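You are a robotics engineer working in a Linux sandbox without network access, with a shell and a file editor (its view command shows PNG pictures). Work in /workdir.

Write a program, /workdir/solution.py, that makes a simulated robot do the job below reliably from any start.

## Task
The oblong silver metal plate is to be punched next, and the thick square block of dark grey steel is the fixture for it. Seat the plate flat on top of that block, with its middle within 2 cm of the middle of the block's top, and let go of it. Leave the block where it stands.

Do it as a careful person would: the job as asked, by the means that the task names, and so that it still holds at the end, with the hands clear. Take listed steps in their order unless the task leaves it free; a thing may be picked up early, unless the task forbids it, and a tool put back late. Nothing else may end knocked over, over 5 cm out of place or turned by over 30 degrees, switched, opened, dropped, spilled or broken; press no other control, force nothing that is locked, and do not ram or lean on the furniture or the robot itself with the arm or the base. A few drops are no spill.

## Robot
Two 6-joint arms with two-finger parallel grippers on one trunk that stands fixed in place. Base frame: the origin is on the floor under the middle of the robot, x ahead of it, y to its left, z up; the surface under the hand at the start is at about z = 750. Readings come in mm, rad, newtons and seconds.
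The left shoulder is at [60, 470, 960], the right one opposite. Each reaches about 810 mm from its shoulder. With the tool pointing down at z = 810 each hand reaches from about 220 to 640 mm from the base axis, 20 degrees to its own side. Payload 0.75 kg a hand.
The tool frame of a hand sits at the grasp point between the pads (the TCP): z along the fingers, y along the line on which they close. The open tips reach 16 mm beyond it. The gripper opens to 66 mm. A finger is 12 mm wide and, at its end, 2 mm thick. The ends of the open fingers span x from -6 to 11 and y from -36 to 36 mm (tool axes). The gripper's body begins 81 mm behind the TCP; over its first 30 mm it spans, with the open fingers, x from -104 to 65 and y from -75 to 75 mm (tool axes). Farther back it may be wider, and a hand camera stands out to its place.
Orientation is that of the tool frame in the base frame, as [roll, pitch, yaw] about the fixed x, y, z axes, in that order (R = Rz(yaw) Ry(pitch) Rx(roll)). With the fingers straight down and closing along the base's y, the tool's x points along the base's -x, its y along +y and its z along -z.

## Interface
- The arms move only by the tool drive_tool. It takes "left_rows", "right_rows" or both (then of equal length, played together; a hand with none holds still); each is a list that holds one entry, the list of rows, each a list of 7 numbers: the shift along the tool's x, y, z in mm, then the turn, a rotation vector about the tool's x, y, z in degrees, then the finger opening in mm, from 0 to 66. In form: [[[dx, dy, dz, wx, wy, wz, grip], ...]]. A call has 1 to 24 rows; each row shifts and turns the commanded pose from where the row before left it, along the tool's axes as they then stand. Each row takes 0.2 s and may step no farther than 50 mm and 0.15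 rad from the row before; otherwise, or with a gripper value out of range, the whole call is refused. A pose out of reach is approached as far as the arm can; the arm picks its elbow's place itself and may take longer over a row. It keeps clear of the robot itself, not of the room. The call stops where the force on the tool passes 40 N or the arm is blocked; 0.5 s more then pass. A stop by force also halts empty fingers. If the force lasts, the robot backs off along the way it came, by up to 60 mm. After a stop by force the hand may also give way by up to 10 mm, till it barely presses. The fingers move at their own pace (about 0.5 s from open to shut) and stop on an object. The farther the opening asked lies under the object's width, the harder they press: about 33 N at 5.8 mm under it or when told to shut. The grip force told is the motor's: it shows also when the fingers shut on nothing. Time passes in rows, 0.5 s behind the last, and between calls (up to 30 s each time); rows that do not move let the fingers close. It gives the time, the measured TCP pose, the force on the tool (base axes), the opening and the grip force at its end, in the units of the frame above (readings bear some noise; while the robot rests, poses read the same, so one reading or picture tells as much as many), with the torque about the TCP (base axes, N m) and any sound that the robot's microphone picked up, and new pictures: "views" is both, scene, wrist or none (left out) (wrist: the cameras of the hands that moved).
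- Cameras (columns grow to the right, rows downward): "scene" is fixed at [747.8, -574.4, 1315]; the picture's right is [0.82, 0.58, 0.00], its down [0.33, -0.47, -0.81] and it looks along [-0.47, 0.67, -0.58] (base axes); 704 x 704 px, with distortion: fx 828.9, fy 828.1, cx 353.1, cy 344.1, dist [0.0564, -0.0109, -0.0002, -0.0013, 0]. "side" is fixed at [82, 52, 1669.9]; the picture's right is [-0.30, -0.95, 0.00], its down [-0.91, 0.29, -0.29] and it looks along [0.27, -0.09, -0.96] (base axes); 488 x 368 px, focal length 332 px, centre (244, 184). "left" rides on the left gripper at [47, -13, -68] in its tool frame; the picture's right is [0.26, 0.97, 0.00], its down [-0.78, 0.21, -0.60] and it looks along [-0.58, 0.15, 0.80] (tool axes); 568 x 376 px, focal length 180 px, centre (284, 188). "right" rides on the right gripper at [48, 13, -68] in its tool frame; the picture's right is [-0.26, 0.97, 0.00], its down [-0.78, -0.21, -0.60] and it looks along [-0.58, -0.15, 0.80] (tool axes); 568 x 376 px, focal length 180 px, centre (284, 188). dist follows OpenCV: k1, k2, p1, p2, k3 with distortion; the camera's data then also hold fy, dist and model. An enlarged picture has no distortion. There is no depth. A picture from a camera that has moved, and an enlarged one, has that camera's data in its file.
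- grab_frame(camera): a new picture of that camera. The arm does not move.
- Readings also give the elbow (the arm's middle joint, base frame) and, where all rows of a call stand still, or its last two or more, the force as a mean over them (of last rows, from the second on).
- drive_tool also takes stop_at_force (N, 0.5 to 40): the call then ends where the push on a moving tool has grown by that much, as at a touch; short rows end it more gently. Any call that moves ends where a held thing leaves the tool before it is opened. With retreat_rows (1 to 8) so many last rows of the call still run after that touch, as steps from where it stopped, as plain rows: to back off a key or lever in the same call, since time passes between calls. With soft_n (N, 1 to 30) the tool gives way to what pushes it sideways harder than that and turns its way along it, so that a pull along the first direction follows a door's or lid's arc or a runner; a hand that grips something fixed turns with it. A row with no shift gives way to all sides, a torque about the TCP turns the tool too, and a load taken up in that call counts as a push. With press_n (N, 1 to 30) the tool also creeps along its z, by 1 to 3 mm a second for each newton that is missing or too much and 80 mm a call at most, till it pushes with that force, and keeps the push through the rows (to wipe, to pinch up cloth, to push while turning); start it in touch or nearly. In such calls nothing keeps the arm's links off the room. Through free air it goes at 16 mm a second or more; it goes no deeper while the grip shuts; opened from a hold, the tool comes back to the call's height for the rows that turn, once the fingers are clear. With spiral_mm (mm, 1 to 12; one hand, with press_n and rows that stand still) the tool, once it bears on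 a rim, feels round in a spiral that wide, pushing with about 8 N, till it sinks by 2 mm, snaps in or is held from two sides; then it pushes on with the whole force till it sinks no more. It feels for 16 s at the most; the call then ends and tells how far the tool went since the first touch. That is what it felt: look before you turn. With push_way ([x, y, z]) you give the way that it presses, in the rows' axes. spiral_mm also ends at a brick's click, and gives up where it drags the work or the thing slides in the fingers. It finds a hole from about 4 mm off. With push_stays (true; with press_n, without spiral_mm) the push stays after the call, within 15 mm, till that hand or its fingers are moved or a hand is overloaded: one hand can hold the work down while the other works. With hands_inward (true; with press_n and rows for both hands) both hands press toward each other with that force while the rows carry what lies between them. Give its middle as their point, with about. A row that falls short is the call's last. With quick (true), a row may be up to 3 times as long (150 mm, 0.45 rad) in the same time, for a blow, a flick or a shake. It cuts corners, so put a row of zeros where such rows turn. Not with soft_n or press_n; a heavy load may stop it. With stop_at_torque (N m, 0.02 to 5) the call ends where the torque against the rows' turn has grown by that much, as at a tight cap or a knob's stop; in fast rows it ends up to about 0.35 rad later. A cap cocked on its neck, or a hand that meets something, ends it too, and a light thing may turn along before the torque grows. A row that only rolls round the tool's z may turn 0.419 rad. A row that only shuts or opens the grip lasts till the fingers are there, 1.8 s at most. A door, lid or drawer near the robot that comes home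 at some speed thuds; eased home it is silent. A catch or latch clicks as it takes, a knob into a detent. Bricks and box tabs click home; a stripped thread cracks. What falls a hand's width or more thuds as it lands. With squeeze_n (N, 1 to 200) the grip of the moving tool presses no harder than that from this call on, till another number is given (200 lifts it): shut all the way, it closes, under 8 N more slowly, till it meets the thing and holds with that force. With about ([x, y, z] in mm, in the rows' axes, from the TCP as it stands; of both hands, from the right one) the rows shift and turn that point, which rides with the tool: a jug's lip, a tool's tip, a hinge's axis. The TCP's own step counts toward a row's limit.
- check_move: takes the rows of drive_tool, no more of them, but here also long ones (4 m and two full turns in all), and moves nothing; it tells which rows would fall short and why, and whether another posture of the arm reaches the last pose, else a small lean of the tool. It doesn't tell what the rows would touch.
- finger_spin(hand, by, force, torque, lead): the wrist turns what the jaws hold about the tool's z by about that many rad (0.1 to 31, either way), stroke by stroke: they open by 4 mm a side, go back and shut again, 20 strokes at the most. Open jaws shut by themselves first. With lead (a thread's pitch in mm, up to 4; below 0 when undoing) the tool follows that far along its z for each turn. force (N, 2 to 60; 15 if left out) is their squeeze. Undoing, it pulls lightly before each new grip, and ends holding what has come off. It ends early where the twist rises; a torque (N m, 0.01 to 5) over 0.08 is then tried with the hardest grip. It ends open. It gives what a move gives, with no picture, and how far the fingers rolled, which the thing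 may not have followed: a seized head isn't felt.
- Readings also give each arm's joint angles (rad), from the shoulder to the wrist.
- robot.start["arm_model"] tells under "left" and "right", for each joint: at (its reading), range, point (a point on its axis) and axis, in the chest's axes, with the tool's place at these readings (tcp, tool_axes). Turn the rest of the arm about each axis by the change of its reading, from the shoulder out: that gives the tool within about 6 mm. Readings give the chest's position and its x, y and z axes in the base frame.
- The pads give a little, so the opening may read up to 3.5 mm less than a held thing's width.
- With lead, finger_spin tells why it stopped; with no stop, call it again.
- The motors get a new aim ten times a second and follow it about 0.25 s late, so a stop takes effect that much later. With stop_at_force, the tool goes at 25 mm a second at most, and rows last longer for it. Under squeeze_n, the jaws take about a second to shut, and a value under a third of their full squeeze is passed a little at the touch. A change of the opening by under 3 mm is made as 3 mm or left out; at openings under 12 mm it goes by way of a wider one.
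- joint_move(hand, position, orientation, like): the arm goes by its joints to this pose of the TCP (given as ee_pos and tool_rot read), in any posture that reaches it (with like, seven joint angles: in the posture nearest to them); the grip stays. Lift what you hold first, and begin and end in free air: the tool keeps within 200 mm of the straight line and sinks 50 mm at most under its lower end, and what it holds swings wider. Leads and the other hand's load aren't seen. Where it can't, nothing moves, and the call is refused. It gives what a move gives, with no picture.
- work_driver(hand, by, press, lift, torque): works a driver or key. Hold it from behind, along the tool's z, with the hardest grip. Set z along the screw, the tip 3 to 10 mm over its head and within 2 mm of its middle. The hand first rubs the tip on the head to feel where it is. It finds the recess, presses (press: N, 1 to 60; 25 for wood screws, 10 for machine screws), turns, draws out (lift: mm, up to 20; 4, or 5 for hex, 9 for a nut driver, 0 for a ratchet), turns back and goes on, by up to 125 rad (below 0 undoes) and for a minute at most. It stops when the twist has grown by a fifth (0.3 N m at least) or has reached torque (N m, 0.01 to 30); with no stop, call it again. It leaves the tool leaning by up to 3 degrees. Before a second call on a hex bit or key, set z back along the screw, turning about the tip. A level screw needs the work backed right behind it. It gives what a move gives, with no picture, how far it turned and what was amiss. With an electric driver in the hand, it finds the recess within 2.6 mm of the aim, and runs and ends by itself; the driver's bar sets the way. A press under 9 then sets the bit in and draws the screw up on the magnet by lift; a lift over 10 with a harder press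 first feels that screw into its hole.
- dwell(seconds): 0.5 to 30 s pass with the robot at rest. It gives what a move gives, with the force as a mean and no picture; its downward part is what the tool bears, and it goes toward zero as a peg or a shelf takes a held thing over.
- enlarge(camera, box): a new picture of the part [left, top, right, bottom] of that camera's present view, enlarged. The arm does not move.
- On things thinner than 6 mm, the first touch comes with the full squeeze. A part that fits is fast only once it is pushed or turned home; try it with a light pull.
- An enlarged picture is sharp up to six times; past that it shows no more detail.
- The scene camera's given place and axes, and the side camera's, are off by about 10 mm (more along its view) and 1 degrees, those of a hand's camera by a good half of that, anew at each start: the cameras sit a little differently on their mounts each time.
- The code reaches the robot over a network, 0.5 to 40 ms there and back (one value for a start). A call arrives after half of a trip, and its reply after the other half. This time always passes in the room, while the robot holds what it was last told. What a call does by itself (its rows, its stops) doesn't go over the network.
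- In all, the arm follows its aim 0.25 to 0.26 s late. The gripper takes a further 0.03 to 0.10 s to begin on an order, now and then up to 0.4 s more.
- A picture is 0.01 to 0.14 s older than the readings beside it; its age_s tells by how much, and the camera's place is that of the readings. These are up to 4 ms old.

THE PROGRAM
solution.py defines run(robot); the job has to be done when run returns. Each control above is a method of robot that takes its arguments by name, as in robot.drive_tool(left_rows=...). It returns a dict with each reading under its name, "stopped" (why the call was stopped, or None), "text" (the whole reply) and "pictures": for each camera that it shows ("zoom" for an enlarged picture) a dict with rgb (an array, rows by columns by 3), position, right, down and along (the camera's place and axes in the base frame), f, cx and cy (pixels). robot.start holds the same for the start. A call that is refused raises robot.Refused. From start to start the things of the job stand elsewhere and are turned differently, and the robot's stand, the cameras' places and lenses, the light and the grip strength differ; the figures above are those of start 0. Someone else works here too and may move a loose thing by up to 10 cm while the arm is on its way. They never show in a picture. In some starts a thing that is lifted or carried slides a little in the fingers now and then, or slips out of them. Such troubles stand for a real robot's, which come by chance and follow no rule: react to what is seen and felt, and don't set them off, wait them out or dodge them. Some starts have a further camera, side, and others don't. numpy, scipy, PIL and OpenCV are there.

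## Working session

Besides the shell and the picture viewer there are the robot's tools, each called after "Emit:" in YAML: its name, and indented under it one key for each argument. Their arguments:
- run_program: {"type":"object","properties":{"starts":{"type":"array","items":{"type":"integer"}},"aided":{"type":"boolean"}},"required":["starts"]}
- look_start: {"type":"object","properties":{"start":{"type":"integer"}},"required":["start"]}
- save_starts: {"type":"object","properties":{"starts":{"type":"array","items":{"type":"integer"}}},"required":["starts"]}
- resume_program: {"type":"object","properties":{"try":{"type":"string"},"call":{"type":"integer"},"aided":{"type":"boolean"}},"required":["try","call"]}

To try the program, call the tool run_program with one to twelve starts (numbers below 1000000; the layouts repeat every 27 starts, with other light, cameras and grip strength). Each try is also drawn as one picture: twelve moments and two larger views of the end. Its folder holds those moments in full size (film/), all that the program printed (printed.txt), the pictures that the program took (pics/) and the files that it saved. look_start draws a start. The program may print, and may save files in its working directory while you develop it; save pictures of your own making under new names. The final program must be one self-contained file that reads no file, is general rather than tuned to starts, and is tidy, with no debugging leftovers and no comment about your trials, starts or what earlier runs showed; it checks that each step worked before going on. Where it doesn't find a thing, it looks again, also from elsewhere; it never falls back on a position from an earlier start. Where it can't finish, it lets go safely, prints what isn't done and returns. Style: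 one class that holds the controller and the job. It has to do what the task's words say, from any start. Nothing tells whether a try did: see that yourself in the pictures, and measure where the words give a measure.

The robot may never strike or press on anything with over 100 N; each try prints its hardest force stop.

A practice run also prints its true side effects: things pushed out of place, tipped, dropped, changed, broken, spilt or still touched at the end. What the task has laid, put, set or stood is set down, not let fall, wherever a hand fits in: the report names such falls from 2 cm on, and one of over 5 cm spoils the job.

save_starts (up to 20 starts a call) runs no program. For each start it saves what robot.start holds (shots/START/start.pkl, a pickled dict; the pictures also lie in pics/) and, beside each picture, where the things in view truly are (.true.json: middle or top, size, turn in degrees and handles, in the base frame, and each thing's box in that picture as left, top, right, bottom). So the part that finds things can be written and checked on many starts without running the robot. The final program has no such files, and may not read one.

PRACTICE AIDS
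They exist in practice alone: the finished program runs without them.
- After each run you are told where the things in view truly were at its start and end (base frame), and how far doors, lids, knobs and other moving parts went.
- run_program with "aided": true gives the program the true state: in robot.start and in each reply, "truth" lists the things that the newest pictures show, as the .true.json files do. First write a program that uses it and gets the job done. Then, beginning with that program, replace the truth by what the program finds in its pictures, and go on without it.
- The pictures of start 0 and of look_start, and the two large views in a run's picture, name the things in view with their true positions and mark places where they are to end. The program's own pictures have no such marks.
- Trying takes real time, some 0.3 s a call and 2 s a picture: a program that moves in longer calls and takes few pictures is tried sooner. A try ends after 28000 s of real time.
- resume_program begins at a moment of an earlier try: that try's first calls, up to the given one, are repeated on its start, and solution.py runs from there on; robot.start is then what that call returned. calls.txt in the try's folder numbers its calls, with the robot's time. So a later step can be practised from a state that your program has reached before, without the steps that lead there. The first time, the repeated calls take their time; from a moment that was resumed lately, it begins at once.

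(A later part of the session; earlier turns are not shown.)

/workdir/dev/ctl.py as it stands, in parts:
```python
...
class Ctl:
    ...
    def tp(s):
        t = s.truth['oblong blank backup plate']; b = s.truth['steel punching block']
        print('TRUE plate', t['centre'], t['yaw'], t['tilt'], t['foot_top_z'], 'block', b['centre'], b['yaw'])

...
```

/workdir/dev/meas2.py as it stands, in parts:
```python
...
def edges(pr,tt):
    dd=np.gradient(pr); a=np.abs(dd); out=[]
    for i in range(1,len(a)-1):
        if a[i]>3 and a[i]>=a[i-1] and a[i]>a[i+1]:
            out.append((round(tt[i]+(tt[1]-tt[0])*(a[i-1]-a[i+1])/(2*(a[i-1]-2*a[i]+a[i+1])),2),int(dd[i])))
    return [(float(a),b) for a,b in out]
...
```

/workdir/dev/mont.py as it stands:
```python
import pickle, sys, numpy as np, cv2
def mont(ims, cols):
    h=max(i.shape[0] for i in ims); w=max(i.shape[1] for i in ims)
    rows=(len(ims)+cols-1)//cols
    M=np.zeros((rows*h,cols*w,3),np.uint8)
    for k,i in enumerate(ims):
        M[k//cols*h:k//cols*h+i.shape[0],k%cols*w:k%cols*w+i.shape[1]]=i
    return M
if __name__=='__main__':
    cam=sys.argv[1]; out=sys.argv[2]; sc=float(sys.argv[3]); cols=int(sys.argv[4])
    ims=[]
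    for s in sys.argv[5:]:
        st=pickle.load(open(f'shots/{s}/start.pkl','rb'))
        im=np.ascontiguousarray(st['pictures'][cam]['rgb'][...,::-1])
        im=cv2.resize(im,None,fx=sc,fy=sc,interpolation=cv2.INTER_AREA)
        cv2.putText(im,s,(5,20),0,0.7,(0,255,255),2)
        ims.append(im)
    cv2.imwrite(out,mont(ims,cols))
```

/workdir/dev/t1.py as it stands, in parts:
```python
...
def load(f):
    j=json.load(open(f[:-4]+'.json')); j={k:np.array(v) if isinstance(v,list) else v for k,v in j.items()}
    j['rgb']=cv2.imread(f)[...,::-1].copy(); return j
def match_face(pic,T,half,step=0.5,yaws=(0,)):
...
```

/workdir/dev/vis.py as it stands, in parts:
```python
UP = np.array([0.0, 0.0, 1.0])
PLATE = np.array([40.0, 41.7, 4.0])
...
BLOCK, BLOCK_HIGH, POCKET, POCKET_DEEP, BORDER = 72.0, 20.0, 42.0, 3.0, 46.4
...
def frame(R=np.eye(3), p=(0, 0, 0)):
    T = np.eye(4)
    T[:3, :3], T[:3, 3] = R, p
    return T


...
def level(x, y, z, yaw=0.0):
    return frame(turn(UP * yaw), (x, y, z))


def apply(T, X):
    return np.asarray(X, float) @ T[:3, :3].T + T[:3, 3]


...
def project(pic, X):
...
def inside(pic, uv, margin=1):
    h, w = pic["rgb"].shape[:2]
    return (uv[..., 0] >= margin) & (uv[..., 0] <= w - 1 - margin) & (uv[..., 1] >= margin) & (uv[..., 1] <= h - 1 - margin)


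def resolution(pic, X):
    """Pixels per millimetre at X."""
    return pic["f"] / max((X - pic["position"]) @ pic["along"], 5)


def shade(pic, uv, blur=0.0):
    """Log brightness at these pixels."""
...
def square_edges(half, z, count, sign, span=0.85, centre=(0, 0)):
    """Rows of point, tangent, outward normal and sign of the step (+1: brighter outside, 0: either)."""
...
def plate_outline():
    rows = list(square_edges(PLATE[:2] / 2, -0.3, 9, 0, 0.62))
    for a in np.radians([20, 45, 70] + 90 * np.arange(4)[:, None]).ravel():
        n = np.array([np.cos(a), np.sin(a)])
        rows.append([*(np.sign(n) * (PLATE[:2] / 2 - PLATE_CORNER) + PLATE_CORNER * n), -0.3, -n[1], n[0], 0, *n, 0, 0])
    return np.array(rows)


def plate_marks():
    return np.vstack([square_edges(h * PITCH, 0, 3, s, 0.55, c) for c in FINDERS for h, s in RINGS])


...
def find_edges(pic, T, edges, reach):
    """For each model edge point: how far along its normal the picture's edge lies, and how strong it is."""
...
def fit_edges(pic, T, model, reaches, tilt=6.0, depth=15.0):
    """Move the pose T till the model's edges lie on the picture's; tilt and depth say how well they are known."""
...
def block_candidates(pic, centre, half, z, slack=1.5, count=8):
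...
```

```bash
cd /workdir; cat >> dev/vis.py <<'E'


def finger_outline(opening):
    """Points just inside and just outside the outline of both fingertips, in the tool's frame."""
    inner, outer = [], []
    for side in (1, -1):
        near, far = np.array([5, side * opening / 2, 16]), np.array([-5, side * opening / 2, 16])
        for start, run, out, count in ((near, far - near, (0, -side, 0), 8),
                                       (near + [0, 2 * side, 0], np.array([0.21, 0.43 * side, -1]) * 18, (1, 0, 0.3), 8),
                                       (far, np.array([-0.37, 0.1 * side, -1]) * 18, (0, -side, 0), 8)):
            for s in np.linspace(0.08, 0.92, count):
                inner.append(start + s * run - 0.5 * np.array(out))
                outer.append(start + s * run + 0.5 * np.array(out))
    return np.array(inner), np.array(outer)


def finger_shift(pic, tool, opening):
    """How far from their drawn place (tool axes) the hand's camera sees the fingertips, and how clearly."""
    inner, outer = finger_outline(opening)
    shift = np.zeros(3)
    for step, count in ((0.8, 17), (0.2, 6)):
        t = np.arange(-count, count + 1) * step
        tries = shift + np.stack(np.meshgrid(t, t, t), -1).reshape(-1, 3)
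        scores = []
        for part in np.array_split(tries, 1 + len(tries) // 20000):
            a, b = (shade(pic, project(pic, apply(tool, part[:, None] + X)), 0.3 * resolution(pic, tool[:3, 3])) for X in (inner, outer))
            scores.append(np.where(b > a, 1, 0.5) * abs(b - a) / (abs(b - a) + 0.3))
        scores = np.vstack(scores).mean(1)
        shift = tries[scores.argmax()]
    return shift, scores.max()
E
cat > dev/t4.py <<'E'
exec(open('dev/t1.py').read().split("if __name__")[0])
for s in range(0,40,2):
    st=pickle.load(open(f'shots/{s+(s==6)}/start.pkl','rb')); line=f'{s:2d}'
    for h in('left','right'):
        t=time.time()
        T=frame(Rot.from_euler('xyz',st[h+'_tool_rot']).as_matrix(),st[h+'_ee_pos'])
        d,sc=finger_shift(st['pictures'][h],T,st[h+'_opening'])
        line+=f' | {d} {sc:.2f}'
    print(line,round(time.time()-t,1))
log=pickle.load(open('runs/006_start7/log.pkl','rb'))
for l in log:
    if l['cam']=='right':
        T=frame(Rot.from_euler('xyz',l['now']['right_tool_rot']).as_matrix(),l['now']['right_ee_pos'])
        print(l['tag'],finger_shift(l['pic'],T,l['now']['right_opening']))
E
python3 dev/t4.py
```

```text
 0 | [ 1.4  3.4 -0.6] 0.52 | [ 4.2  0.8 -3.6] 0.43 0.2
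 2 | [-1.8 -0.2  2.8] 0.58 | [-8.6 -0.6  2.4] 0.54 0.2
 4 | [ 7.8 -4.6 -0.4] 0.67 | [ 6.2  0.6 -3.6] 0.53 0.2
 6 | [-1.2 -1.  -2.2] 0.50 | [ 6.  -1.4  2. ] 0.41 0.2
 8 | [-7.4  3.8  5.6] 0.51 | [ 7.8 -1.  -3. ] 0.69 0.2
10 | [ 8.2  0.4 -5.4] 0.75 | [-2.4 -3.2 11.6] 0.68 0.2
12 | [ 8.6 -4.  -2.4] 0.66 | [-3.8 -4.2  7.6] 0.48 0.2
14 | [ 6.  -1.  -9.4] 0.63 | [ 4.8  2.4 -1.4] 0.76 0.2
16 | [ 4.2 -0.2  0. ] 0.55 | [12.6 -3.2  3.4] 0.54 0.2
18 | [ 5.4 -6.6 -3.4] 0.61 | [ 2.8  4.4 -3.8] 0.66 0.2
20 | [1.6 4.  1.2] 0.45 | [11.8  4.8 -7.4] 0.42 0.2
22 | [  6.6  -7.4 -13.8] 0.73 | [ 1.8  3.  -1.6] 0.45 0.2
24 | [-5.8  4.6  2.4] 0.45 | [ 9.6  3.4 -2.8] 0.49 0.2
26 | [ 1.8 -3.8 -3.6] 0.75 | [ 6.2 -9.8  3.8] 0.75 0.2
28 | [ 5.  -3.8 -4.6] 0.74 | [12.6 -5.  -7.2] 0.48 0.2
30 | [ 2.2  1.8 -1.6] 0.51 | [ 3.2 -3.4  7.2] 0.51 0.2
32 | [ 4.2  2.  -3.8] 0.70 | [ 5.8 -4.  -4.4] 0.55 0.2
34 | [ 3.2 -4.   0.6] 0.58 | [1.2 5.6 6. ] 0.71 0.2
36 | [ 6.6 -7.2 -8. ] 0.66 | [ 4.8 -0.6  1.8] 0.42 0.2
38 | [ 9.6 -0.4 -4.6] 0.57 | [ 7.2 -2.4 -1.6] 0.47 0.2
b150 (array([ 5.8, -0.4,  1.8]), np.float64(0.5263373316836245))
b80 (array([ 5.8, -0.4,  1.6]), np.float64(0.5694756427936487))
f66 (array([6. , 0.2, 1.4]), np.float64(0.6824366436244871))
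f40 (array([5.8, 0. , 2.4]), np.float64(0.7575258091059531))
f10 (array([6.6, 0.2, 0. ]), np.float64(0.7706193269507023))
f66 (array([6., 0., 2.]), np.float64(0.6848448830562276))
p110 (array([ 5.8, -0.6,  1.8]), np.float64(0.5039674980453516))
p40 (array([ 0.8,  2.4, 14. ]), np.float64(0.271637925203942))
p12 (array([10. , -2.6, -8.4]), np.float64(0.31131847616807296))
p5 (array([ 6. , -0.4,  2.6]), np.float64(0.44786655656062174))
down (array([ 5.6, -0.4,  2.8]), np.float64(0.46390361775741334))
shut (array([ 6. , -0.2,  1.2]), np.float64(0.5254578669047979))
lifted (array([ 6. , -0.2,  0.8]), np.float64(0.47394774985286264))
c45 (array([ 6. , -0.4,  0. ]), np.float64(0.5547199178611554))
c20 (array([6.2, 0. , 0.6]), np.float64(0.6460411006062404))
c10 (array([ 6. , -0.2,  0.2]), np.float64(0.6627162850649994))
c0 (array([ 6.2, -0.2,  0.4]), np.float64(0.639858239752346))
open (array([ 5.8, -0.6,  1.8]), np.float64(0.6753899429243871))
after (array([ 6.2, -0.6,  1.4]), np.float64(0.5576272296318048))
```

```bash
cd /workdir; cat >> dev/vis.py <<'E'


def block_outline(eye):
    """The block's outer edges that an eye at this place (block's frame) sees."""
    half = BLOCK / 2
    top, foot = square_edges(half - 0.15, -0.15, 14, 0, 0.93), square_edges(half, -BLOCK_HIGH, 10, 0, 0.93)
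    foot = foot[foot[:, 6:9] @ eye > half + 0.15 * eye[2]]
    rows = [top, foot]
    for corner in np.array([[1, 1, 0], [1, -1, 0], [-1, 1, 0], [-1, -1, 0]]) * half:
        if (np.sign(corner) * eye > half + 0.15 * eye[2]).any():
            across = np.cross(UP, corner - eye)
            rows.append([[*(corner - z * UP), *UP, *across / np.linalg.norm(across), 0] for z in np.linspace(3, 17, 4)])
    return np.vstack(rows)


def pocket_edges(eye):
    """The pocket's dark border, the top of its walls and the foot of those that face the eye."""
    lip, floor = square_edges(POCKET / 2, 0, 9, 0), square_edges(POCKET / 2, -POCKET_DEEP, 9, -1)
    facing = -lip[:, 6:9] @ eye + POCKET / 2 > 0.35 * eye[2]
    lip[facing, 9] = 1
    return np.vstack([square_edges(BORDER / 2, 0, 9, 1), lip, floor[facing]])


def eye_in(pic, T):
    return apply(np.linalg.inv(T), pic["position"])


def uncovered(pic, T, edges, plate):
    """Those edges of the thing at T that the plate does not hide."""
    if plate is None:
        return edges
    X, eye = apply(np.linalg.inv(plate) @ T, edges[:, :3]), eye_in(pic, plate)
    hidden = np.zeros(len(X), bool)
    for z in (0, -PLATE[2]):
        cut = eye + (X - eye) * ((z - eye[2]) / (X[:, 2:] - eye[2]))
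        hidden |= (abs(cut[:, :2]) < PLATE[:2] / 2 + 1.2).all(1)
    return edges[~hidden]


def fit_block(pic, T, plate=None, reach=4, tilt=6, depth=15):
    def outer(T):
        return uncovered(pic, T, block_outline(eye_in(pic, T)), plate)

    def whole(T):
        return np.vstack([outer(T), uncovered(pic, T, pocket_edges(eye_in(pic, T)), plate)])

    T = fit_edges(pic, T, outer, (reach, 0.7 * reach, 0.45 * reach, 1.2), tilt, depth)[0]
    return fit_edges(pic, T, whole, (0.9, 0.7), tilt, depth)
E
cat > dev/t5.py <<'E'
exec(open('dev/t1.py').read().split("if __name__")[0])
import sys
sys.path.insert(0,'dev')
from mont import mont
log=pickle.load(open('runs/006_start7/log.pkl','rb')); ims=[]
def draw(pic,T,E,hit,sc=1.5):
    im=(255*(pic['rgb'][...,::-1]/255)**0.6).astype(np.uint8); im=cv2.resize(im,None,fx=sc,fy=sc)
    for u,h in zip(project(pic,apply(T,E[:,:3])),hit): 
        if abs(u).max()<3000: cv2.circle(im,tuple(((u+.5)*sc*16-8).astype(int).tolist()),20,(0,255,0) if h else (0,0,255),-1,cv2.LINE_AA,4)
    return im
marks=plate_marks(); out=plate_outline()
for l in log:
    if l['tag'] in('sb','b80','c45','c20','c10','c0','open','after','sa'):
        pic=l['pic']; tb=l['truth']['steel punching block']; tp=l['truth']['oblong blank backup plate']
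        c=block_candidates(pic,tb['centre'],90,770,slack=4.5)
        P=None
        if l['tag'][0] in 'coa' or l['tag']=='sa':
            m,P=match_face(pic,level(*tp['centre'][:2],tp['centre'][2]+2,np.radians(tp['yaw'])),25,yaws=np.radians([-4,0,4]))
            P,hit,seen=fit_edges(pic,P,lambda T:np.vstack([marks,out]),(2,1.2,0.8,0.5))
            P,hit,seen=fit_edges(pic,P,lambda T:marks,(0.5,0.4),20,50)
        T0=c[0][1] if P is None or l['tag'] in('sa','c45') else prev
        T,hit,seen=fit_block(pic,T0,P); prev=T
        E=np.vstack([uncovered(pic,T,block_outline(eye_in(pic,T)),P),uncovered(pic,T,pocket_edges(eye_in(pic,T)),P)])
        off,st,seen=find_edges(pic,T,E,0.7)
        print(l['tag'],round(c[0][0],2),c[0][1][:3,3],T[:3,3],np.degrees(Rot.from_matrix(T[:3,:3]).as_euler('ZYX')),hit.sum(),seen.sum())
        if P is not None:
            D=np.linalg.inv(T)@P; print('    plate',round(m,2),D[:3,3],np.degrees(Rot.from_matrix(D[:3,:3]).as_euler('ZYX')),tp['centre'],tp['tilt'])
        im=draw(pic,T,E,(abs(off)<0.3)&(st>.015),1 if l['cam']!='scene' else 376/704); ims.append(im)
cv2.imwrite('dev/m1.png',mont(ims,3))
E
python3 dev/t5.py
```

```text
sb 0.9 [318.98 151.53 770.  ] [330.43 147.63 780.84] [39.9   1.01 -0.12] 155 178
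b80 0.63 [343.23 136.63 770.  ] [341.42 138.46 764.88] [41.24 -0.83 -2.12] 113 129
c45 0.75 [331.92 129.1  770.  ] [329.63 128.47 771.07] [40.73 -0.94 -1.42] 54 112
    plate 0.45 [13.24 -3.17 45.44] [91.24 -0.7   1.02] [342.0, 131.0, 819.0] 2
c20 0.65 [329.81 129.29 770.  ] [330.23 130.75 769.96] [41.39  0.75 -2.84] 47 98
    plate 0.46 [ 9.35 -3.26 18.53] [90.88 -2.38 -0.71] [341.0, 132.0, 791.0] 3
c10 0.57 [331.14 132.36 770.  ] [328.91 131.61 769.26] [40.94 -1.5  -4.22] 51 99
    plate 0.46 [10.03 -3.83  7.61] [91.37 -3.94  1.79] [341.0, 132.0, 780.0] 3
c0 0.65 [326.27 130.64 770.  ] [328.83 132.31 768.17] [41.19 -4.29 -3.88] 64 107
    plate 0.47 [11.44 -2.48  1.46] [91.17 -4.01  4.05] [341.0, 134.0, 773.0] 3
open 0.66 [327.33 131.7  770.  ] [329.47 132.67 767.48] [41.92 -5.07 -2.46] 68 105
    plate 0.4 [ 8.59 -2.1   1.14] [90.36 -0.3   2.26] [341.0, 134.0, 772.0] 5
after 0.7 [347.23 145.86 770.  ] [331.56 131.14 764.92] [41.43 -1.58 -1.52] 44 56
    plate 0.56 [12.12 -3.19  3.68] [90.31  4.77 -2.16] [341.0, 134.0, 772.0] 5
sa 0.82 [320.72 147.12 770.  ] [330.18 147.61 780.61] [39.73  0.75 -0.21] 113 122
    plate 0.61 [ 3.4  -6.81  8.23] [90.2   4.24 -2.44] [341.0, 134.0, 772.0] 5
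```

View /workdir/dev/m1.png

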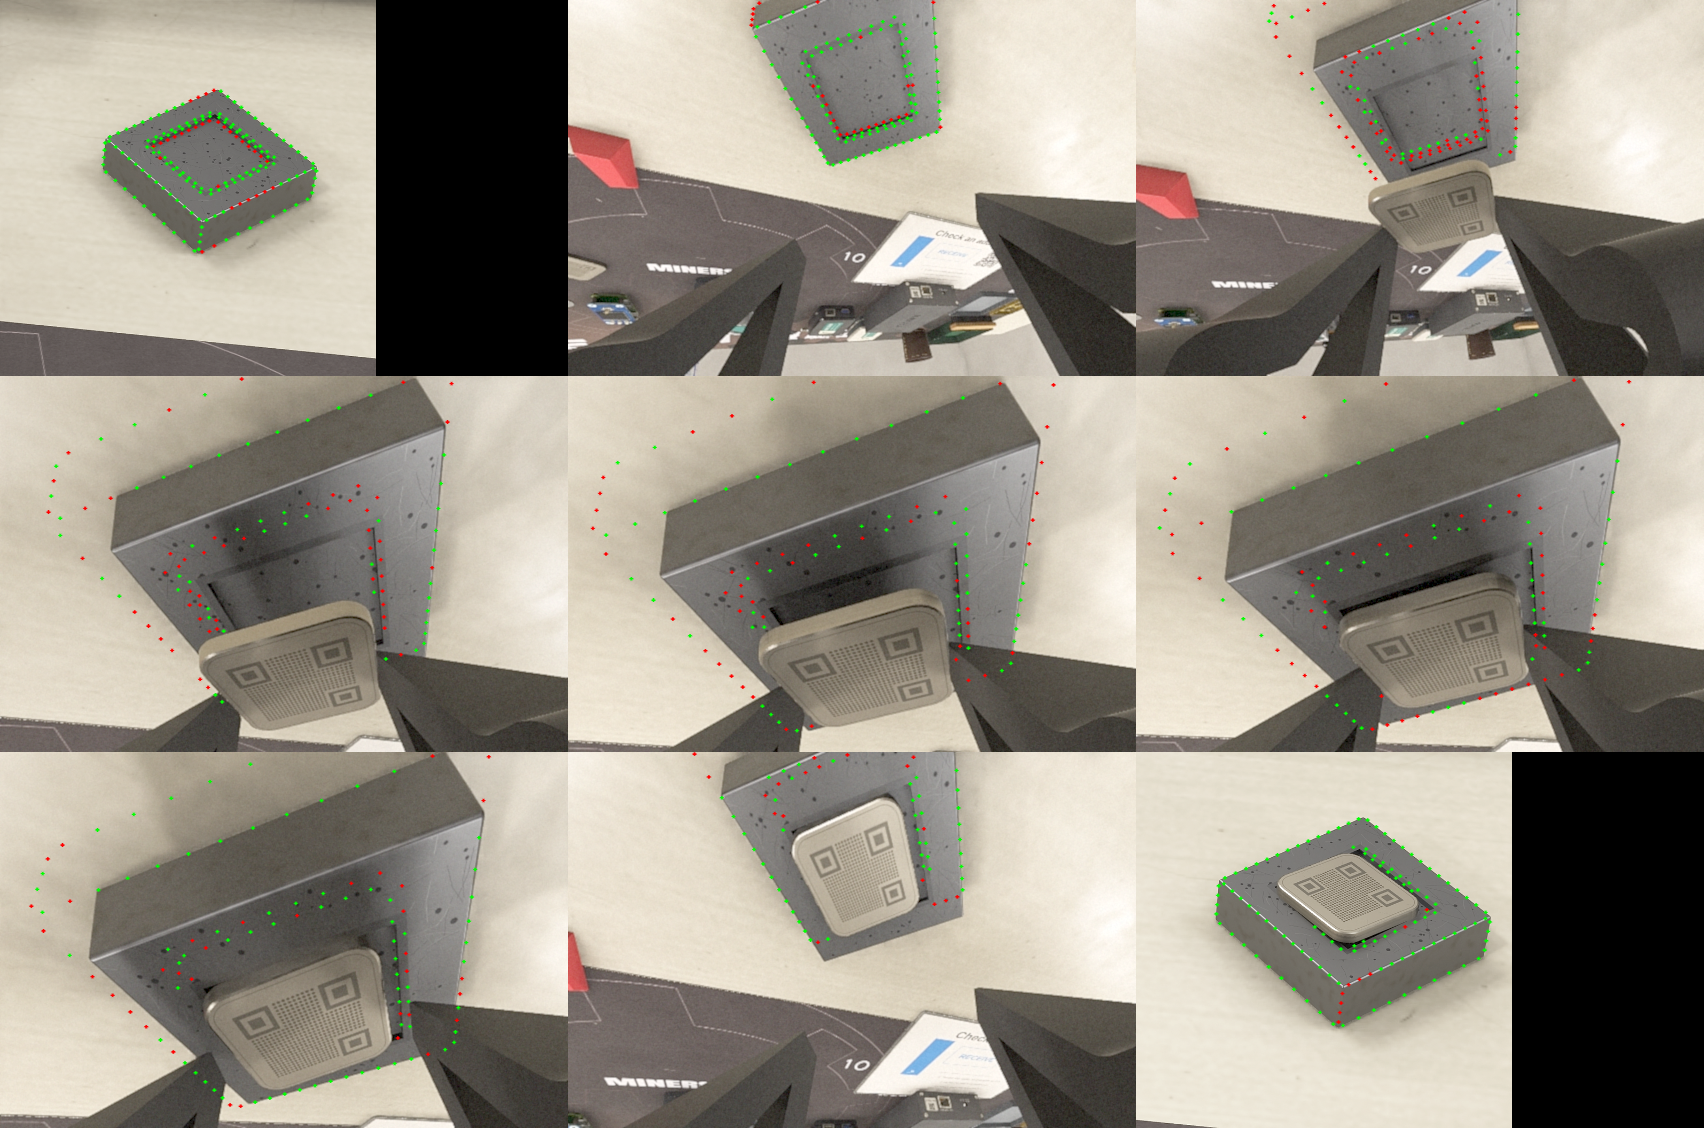

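```bash
cd /workdir; cat > dev/t6.py <<'E'
exec(open('dev/t1.py').read().split("if __name__")[0])
# boundary between dark platform and light table, per camera: ray gives a line in the x-z plane
rows=[]
for s in range(40):
    st=pickle.load(open(f'shots/{s}/start.pkl','rb'))
    for cam in('scene','side'):
        pic=st['pictures'][cam]; xs=np.arange(0,380,2.); ys=np.arange(-250,250,10.)
        X,Y=np.meshgrid(xs,ys); uv=project(pic,np.stack([X,Y,0*X+750],-1)); v=shade(pic,uv); v[~inside(pic,uv)]=np.nan
        pr=np.nanmedian(v,0); d=pr[3:]-pr[:-3]
        if np.isnan(d).all(): continue
        k=np.nanargmax(d)
        if d[k]>0.5: rows.append((pic['position'][0],pic['position'][2],xs[k]+3))
rows=np.array(rows)
for name,sel in(('behind',rows[:,0]<150),('front',rows[:,0]>700)):
    r=rows[sel]; k=(r[:,0]-r[:,2])/(r[:,1]-750)
    A=np.stack([np.ones(len(r)),-k],1); x=np.linalg.lstsq(A,r[:,2],rcond=None)[0]
    print(name,len(r),x,np.std(A@x-r[:,2]))
pic=pickle.load(open(f'shots/12/start.pkl','rb'))['pictures']['scene']
for z in(780,800,820,840,860,880): print(z,project(pic,np.array([[x,-80,z] for x in(160,180,200)]))[:,1])
E
python3 dev/t6.py 2>&1 | grep -v -i warn
```

```text
  pr=np.nanmedian(v,0); d=pr[3:]-pr[:-3]
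behind 31 [180.69  75.42] 8.5754727358247
front 13 [208.5   31.58] 20.048293145404045
780 [284.37 293.87 303.67]
800 [271.22 280.65 290.37]
820 [257.73 267.07 276.71]
840 [243.86 253.12 262.67]
860 [229.62 238.77 248.22]
880 [214.97 224.02 233.36]
```

```bash
cd /workdir && ls dev runs && wc -l dev/*.py && cat dev/head.py dev/vis.py
```

```text
dev:
base.py
ctl.py
e1.py
e2.py
e3.py
head.py
kin.py
list.py
m1.png
m2.png
meas.py
meas2.py
mm.py
mont.py
showlog.py
t1.py
t2.py
t3.py
t4.py
t5.py
t6.py
vis.py

runs:
003_start0
004_start0
005_start0
006_start7
   65 dev/base.py
  186 dev/ctl.py
   27 dev/e1.py
   31 dev/e2.py
   58 dev/e3.py
    6 dev/head.py
   55 dev/kin.py
   15 dev/list.py
   36 dev/meas.py
   33 dev/meas2.py
   10 dev/mm.py
   18 dev/mont.py
   10 dev/showlog.py
   29 dev/t1.py
   13 dev/t2.py
   25 dev/t3.py
   14 dev/t4.py
   29 dev/t5.py
   19 dev/t6.py
  305 dev/vis.py
  984 total
import cv2
import numpy as np
from scipy.ndimage import gaussian_filter1d
from scipy.spatial.transform import Rotation as Rot
np.set_printoptions(precision=2, suppress=True, linewidth=200)

UP = np.array([0.0, 0.0, 1.0])
PLATE = np.array([40.0, 41.7, 4.0])
PLATE_CORNER = 7.0
PITCH = 1.137
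BLOCK, BLOCK_HIGH, POCKET, POCKET_DEEP, BORDER = 72.0, 20.0, 42.0, 3.0, 46.4
TABLE = 750.0


def frame(R=np.eye(3), p=(0, 0, 0)):
    T = np.eye(4)
    T[:3, :3], T[:3, 3] = R, p
    return T


def turn(w):
    return Rot.from_rotvec(w).as_matrix()


def level(x, y, z, yaw=0.0):
    return frame(turn(UP * yaw), (x, y, z))


def apply(T, X):
    return np.asarray(X, float) @ T[:3, :3].T + T[:3, 3]


def yaw_of(T):
    return np.arctan2(T[1, 0], T[0, 0])


def tilt_of(T):
    return np.degrees(np.arccos(np.clip(T[2, 2], -1, 1)))


def project(pic, X):
    d = np.asarray(X) - pic["position"]
    z = d @ pic["along"]
    behind = z < 5
    z = np.maximum(z, 5)
    x, y = d @ pic["right"] / z, d @ pic["down"] / z
    if pic.get("dist") is not None:
        k1, k2, p1, p2, k3 = pic["dist"]
        r = np.minimum(x * x + y * y, 1.0)
        x, y = x * k + 2 * p1 * x * y + p2 * (r + 2 * x * x), y * k + 2 * p2 * x * y + p1 * (r + 2 * y * y)
    uv = np.stack([pic["cx"] - 0.5 + pic["f"] * x, pic["cy"] - 0.5 + pic.get("fy", pic["f"]) * y], -1)
    return np.where(behind[..., None], -1e4, uv)


def inside(pic, uv, margin=1):
    h, w = pic["rgb"].shape[:2]
    return (uv[..., 0] >= margin) & (uv[..., 0] <= w - 1 - margin) & (uv[..., 1] >= margin) & (uv[..., 1] <= h - 1 - margin)


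def resolution(pic, X):
    """Pixels per millimetre at X."""
    return pic["f"] / max((X - pic["position"]) @ pic["along"], 5)


def shade(pic, uv, blur=0.0):
    """Log brightness at these pixels."""
    grey = pic["rgb"].mean(2, dtype=np.float32)
    if blur > 0.4:
        grey = cv2.GaussianBlur(grey, (0, 0), blur)
    uv = uv.astype(np.float32)
    return np.log(cv2.remap(grey, uv[..., 0], uv[..., 1], cv2.INTER_LINEAR, borderMode=cv2.BORDER_REPLICATE) + 15)


def top_view(pic, T, half, step):
    """The plane z = 0 of frame T as seen in the picture: rows along y, columns along x."""
    t = np.arange(-round(half / step), round(half / step) + 1) * step
    x, y = np.meshgrid(t, t)
    uv = project(pic, apply(T, np.stack([x, y, 0 * x], -1)))
    return shade(pic, uv, 0.35 * step * resolution(pic, T[:3, 3])), inside(pic, uv)


def square_edges(half, z, count, sign, span=0.85, centre=(0, 0)):
    """Rows of point, tangent, outward normal and sign of the step (+1: brighter outside, 0: either)."""
    half, rows = np.broadcast_to(half, 2), []
    for n in ((1, 0), (0, 1), (-1, 0), (0, -1)):
        n, t = np.array(n), np.array([-n[1], n[0]])
        for s in np.linspace(-span, span, count):
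            rows.append([*(centre + (n + s * t) * half), z, *t, 0, *n, 0, sign])
    return np.array(rows, float)


FINDERS = np.array([[-9, 9], [9, 9], [9, -9]]) * PITCH
RINGS = ((3.8, 1), (2.68, -1), (1.5, 1))


def plate_outline():
    rows = list(square_edges(PLATE[:2] / 2, -0.3, 9, 0, 0.62))
    for a in np.radians([20, 45, 70] + 90 * np.arange(4)[:, None]).ravel():
        n = np.array([np.cos(a), np.sin(a)])
        rows.append([*(np.sign(n) * (PLATE[:2] / 2 - PLATE_CORNER) + PLATE_CORNER * n), -0.3, -n[1], n[0], 0, *n, 0, 0])
    return np.array(rows)


def plate_marks():
    return np.vstack([square_edges(h * PITCH, 0, 3, s, 0.55, c) for c in FINDERS for h, s in RINGS])


def plate_face(step):
    """The engraving, as darkness from 0 to 1, over the middle 34 mm of the plate."""
    fine = 0.1
    n = round(17 / step)
    t = np.arange(-round((n + 2) * step / fine), round((n + 2) * step / fine) + 1) * fine
    x, y = np.meshgrid(t / PITCH, t / PITCH)
    face = (np.hypot(x - x.round(), y + 0.345 - (y + 0.345).round()) < 0.34) & (np.maximum(abs(x), abs(y + 0.345 - 0.69 * 0)) < 12.5)
    for cx, cy in FINDERS / PITCH:
        d = np.maximum(abs(x - cx), abs(y - cy))
        face = np.where(d < 4.3, ((d < 3.8) & (d > 2.68)) | (d < 1.5), face)
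    face = cv2.GaussianBlur(face.astype(np.float32), (0, 0), 0.5 * step / fine)
    pick = len(t) // 2 + np.round(np.arange(-n, n + 1) * step / fine).astype(int)
    return face[np.ix_(pick, pick)]


def find_edges(pic, T, edges, reach):
    """For each model edge point: how far along its normal the picture's edge lies, and how strong it is."""
    res = resolution(pic, T[:3, 3])
    step = max(reach / 16, 0.35 / res)
    n = int(np.ceil(reach / step)) + 3
    s = np.arange(-n, n + 1) * step
    X = edges[:, None, None, 0:3] + s[:, None] * edges[:, None, None, 6:9] + np.linspace(-0.6, 0.6, 5)[:, None, None] * edges[:, None, None, 3:6]
    uv = project(pic, apply(T, X))
    line = shade(pic, uv.reshape(len(edges), -1, 2), 0.5 * step * res).reshape(len(edges), 5, -1).mean(1)
    line = gaussian_filter1d(line, 1.0, axis=1)
    rise = line[:, 4:] - line[:, :-4]
    rise = np.where(edges[:, 9:] == 0, abs(rise), rise * edges[:, 9:])
    s = s[2:-2]
    peak = (rise[:, 1:-1] >= rise[:, :-2]) & (rise[:, 1:-1] > rise[:, 2:])
    k = 1 + np.argmax(peak * np.sqrt(np.maximum(rise[:, 1:-1], 0)) * np.exp(-0.7 * (s[1:-1] / reach) ** 2), 1)
    i = np.arange(len(edges))
    a, b, c = rise[i, k - 1], rise[i, k], rise[i, k + 1]
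    off = s[k] + step * np.clip(0.5 * (a - c) / np.minimum(a - 2 * b + c, -1e-9), -1, 1)
    seen = inside(pic, uv).all((1, 2))
    return off, np.where(seen & peak[i, k - 1], b, 0), seen


def fit_edges(pic, T, model, reaches, tilt=6.0, depth=15.0):
    """Move the pose T till the model's edges lie on the picture's; tilt and depth say how well they are known."""
    T0 = T.copy()
    ray = T[:3, 3] - pic["position"]
    ray /= np.linalg.norm(ray)
    for reach in reaches:
        edges = model(T)
        off, strength, seen = find_edges(pic, T, edges, reach)
        res = resolution(pic, T[:3, 3])
        target = project(pic, apply(T, edges[:, :3] + off[:, None] * edges[:, 6:9]))
        tangent = project(pic, apply(T, edges[:, :3] + off[:, None] * edges[:, 6:9] + 0.1 * edges[:, 3:6])) - target
        normal = tangent[:, ::-1] * [1, -1] / (np.linalg.norm(tangent, axis=1, keepdims=True) + 1e-9)
        scale = max(0.2 * reach, 0.5 / res)

        def misses(x):
            M = T @ frame(turn(x[:3] / 30), x[3:])
            e = ((project(pic, apply(M, edges[:, :3])) - target) * normal).sum(1) / res
            lean = np.degrees(np.cross(M[:3, 2], T0[:3, 2])) / tilt
            return M, np.r_[e / scale, 3 * lean, 3 * (M[:3, 3] - T0[:3, 3]) @ ray / depth]

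        x, n = np.zeros(6), len(edges)
        e = misses(x)[1]
        J = np.stack([misses(d)[1] - e for d in np.eye(6) * 0.01], 1) / 0.01
        for soft in (5, 2.5, 1.5, 1, 1):
            e = misses(x)[1]
            w = np.r_[np.clip(strength / 0.04, 0, 1) / (1 + (e[:n] / soft) ** 2) ** 1.5, np.ones(4)]
            x -= np.linalg.solve(J.T @ (J * w[:, None]) + 1e-3 * np.eye(6), J.T @ (w * e))
        T, e = misses(x)
    hit = (abs(e[:n]) < 2) & (strength > 0.015)
    return T, hit, seen


def side_steps(view, step, half, span, slack):
    """For a square centred on each pixel: the drop in brightness going outward over each of its four sides."""
    out, k, h = [], round(2 * span / step) | 1, round(half / step)
    wide = 2 * round(slack / step) + 1
    for axis, (dx, dy) in ((1, (1, 0)), (0, (0, 1))):
        g = cv2.blur(cv2.Sobel(view, cv2.CV_32F, dx, dy, ksize=3, scale=0.25), (1, k) if dx else (k, 1))
        kernel = np.ones((1, wide) if dx else (wide, 1), np.uint8)
        rising, falling = cv2.dilate(g, kernel), cv2.dilate(-g, kernel)
        out.append((np.roll(falling, -h, axis), np.roll(rising, -h, axis)))
        out.append((np.roll(rising, h, axis), np.roll(falling, h, axis)))
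    return np.maximum(np.array(out), 0)


def square_candidates(pic, centre, half, step, heights, score, count):
    """Poses of the best squares on level planes round centre, as rated by score(turned top views)."""
    views = [top_view(pic, level(*centre[:2], z), half, step) for z in heights]
    n = len(views[0][0])
    found = []
    for yaw in range(0, 90, 5):
        M = cv2.getRotationMatrix2D(((n - 1) / 2,) * 2, yaw, 1)
        rating = score([cv2.warpAffine(v, M, (n, n), borderMode=cv2.BORDER_REPLICATE) for v, _ in views])
        rating *= cv2.warpAffine(views[0][1].astype(np.float32), M, (n, n))
        rows, cols = np.nonzero((rating == cv2.dilate(rating, np.ones((9, 9), np.uint8))) & (rating > 0))
        for i in np.argsort(-rating[rows, cols])[:2 * count]:
            spot = (np.array([cols[i], rows[i]]) - (n - 1) / 2) * step
            found.append((rating[rows[i], cols[i]], level(*centre[:2], heights[0], np.radians(yaw)) @ level(*spot, 0)))
    best = []
    for rating, T in sorted(found, key=lambda c: -c[0]):
        if all(np.linalg.norm(T[:2, 3] - B[:2, 3]) > 18 for _, B in best):
            best.append((rating, T))
    return best[:count]


def plate_candidates(pic, centre, half, z, slack=1.5, count=24):
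    step = 1.5

    def score(views):
        sides = side_steps(views[0], step, 20.4, 13, slack)
        drop = np.maximum(sides[:, 0], 0.5 * sides[:, 1])
        flat = cv2.blur(views[0] ** 2, (21, 21)) - cv2.blur(views[0], (21, 21)) ** 2
        return (drop / (drop + 0.15)).prod(0) ** 0.25 * np.exp(-np.maximum(flat, 0) / 0.3 ** 2)

    return square_candidates(pic, centre, half, step, [z], score, count)


def block_candidates(pic, centre, half, z, slack=1.5, count=8):
    step = 1.5

    def score(views):
        top, foot = (side_steps(v, step, BLOCK / 2, 30, slack).max(1) for v in views)
        pocket = side_steps(views[0], step, 21.5, 18, slack).max(1)
        rim = cv2.blur(views[0] ** 2, (41, 41)) - cv2.blur(views[0], (41, 41)) ** 2
        outer = np.maximum(top, 0.7 * foot)
        return (outer / (outer + 0.2)).prod(0) ** 0.25 * (0.5 + (pocket / (pocket + 0.04)).mean(0)) * np.exp(-np.maximum(rim, 0) / 0.6 ** 2)

    return square_candidates(pic, centre, half, step, [z, z - BLOCK_HIGH], score, count)


def finger_outline(opening):
    """Points just inside and just outside the outline of both fingertips, in the tool's frame."""
    inner, outer = [], []
    for side in (1, -1):
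        near, far = np.array([5, side * opening / 2, 16]), np.array([-5, side * opening / 2, 16])
        for start, run, out, count in ((near, far - near, (0, -side, 0), 8),
                                       (near + [0, 2 * side, 0], np.array([0.21, 0.43 * side, -1]) * 18, (1, 0, 0.3), 8),
                                       (far, np.array([-0.37, 0.1 * side, -1]) * 18, (0, -side, 0), 8)):
            for s in np.linspace(0.08, 0.92, count):
                inner.append(start + s * run - 0.5 * np.array(out))
                outer.append(start + s * run + 0.5 * np.array(out))
    return np.array(inner), np.array(outer)


def finger_shift(pic, tool, opening):
    """How far from their drawn place (tool axes) the hand's camera sees the fingertips, and how clearly."""
    inner, outer = finger_outline(opening)
    shift = np.zeros(3)
    for step, count in ((0.8, 17), (0.2, 6)):
        t = np.arange(-count, count + 1) * step
        tries = shift + np.stack(np.meshgrid(t, t, t), -1).reshape(-1, 3)
        scores = []
        for part in np.array_split(tries, 1 + len(tries) // 20000):
            a, b = (shade(pic, project(pic, apply(tool, part[:, None] + X)), 0.3 * resolution(pic, tool[:3, 3])) for X in (inner, outer))
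            scores.append(np.where(b > a, 1, 0.5) * abs(b - a) / (abs(b - a) + 0.3))
        scores = np.vstack(scores).mean(1)
        shift = tries[scores.argmax()]
    return shift, scores.max()


def block_outline(eye):
    """The block's outer edges that an eye at this place (block's frame) sees."""
    half = BLOCK / 2
    top, foot = square_edges(half - 0.15, -0.15, 14, 0, 0.93), square_edges(half, -BLOCK_HIGH, 10, 0, 0.93)
    foot = foot[foot[:, 6:9] @ eye > half + 0.15 * eye[2]]
    rows = [top, foot]
    for corner in np.array([[1, 1, 0], [1, -1, 0], [-1, 1, 0], [-1, -1, 0]]) * half:
        if (np.sign(corner) * eye > half + 0.15 * eye[2]).any():
            across = np.cross(UP, corner - eye)
            rows.append([[*(corner - z * UP), *UP, *across / np.linalg.norm(across), 0] for z in np.linspace(3, 17, 4)])
    return np.vstack(rows)


def pocket_edges(eye):
    """The pocket's dark border, the top of its walls and the foot of those that face the eye."""
    lip, floor = square_edges(POCKET / 2, 0, 9, 0), square_edges(POCKET / 2, -POCKET_DEEP, 9, -1)
    facing = -lip[:, 6:9] @ eye + POCKET / 2 > 0.35 * eye[2]
    lip[facing, 9] = 1
    return np.vstack([square_edges(BORDER / 2, 0, 9, 1), lip, floor[facing]])


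def eye_in(pic, T):
    return apply(np.linalg.inv(T), pic["position"])


def uncovered(pic, T, edges, plate):
    """Those edges of the thing at T that the plate does not hide."""
    if plate is None:
        return edges
    X, eye = apply(np.linalg.inv(plate) @ T, edges[:, :3]), eye_in(pic, plate)
    hidden = np.zeros(len(X), bool)
    for z in (0, -PLATE[2]):
        cut = eye + (X - eye) * ((z - eye[2]) / (X[:, 2:] - eye[2]))
        hidden |= (abs(cut[:, :2]) < PLATE[:2] / 2 + 1.2).all(1)
    return edges[~hidden]


def fit_block(pic, T, plate=None, reach=4, tilt=6, depth=15):
    def outer(T):
        return uncovered(pic, T, block_outline(eye_in(pic, T)), plate)

    def whole(T):
        return np.vstack([outer(T), uncovered(pic, T, pocket_edges(eye_in(pic, T)), plate)])

    T = fit_edges(pic, T, outer, (reach, 0.7 * reach, 0.45 * reach, 1.2), tilt, depth)[0]
    return fit_edges(pic, T, whole, (0.9, 0.7), tilt, depth)
```

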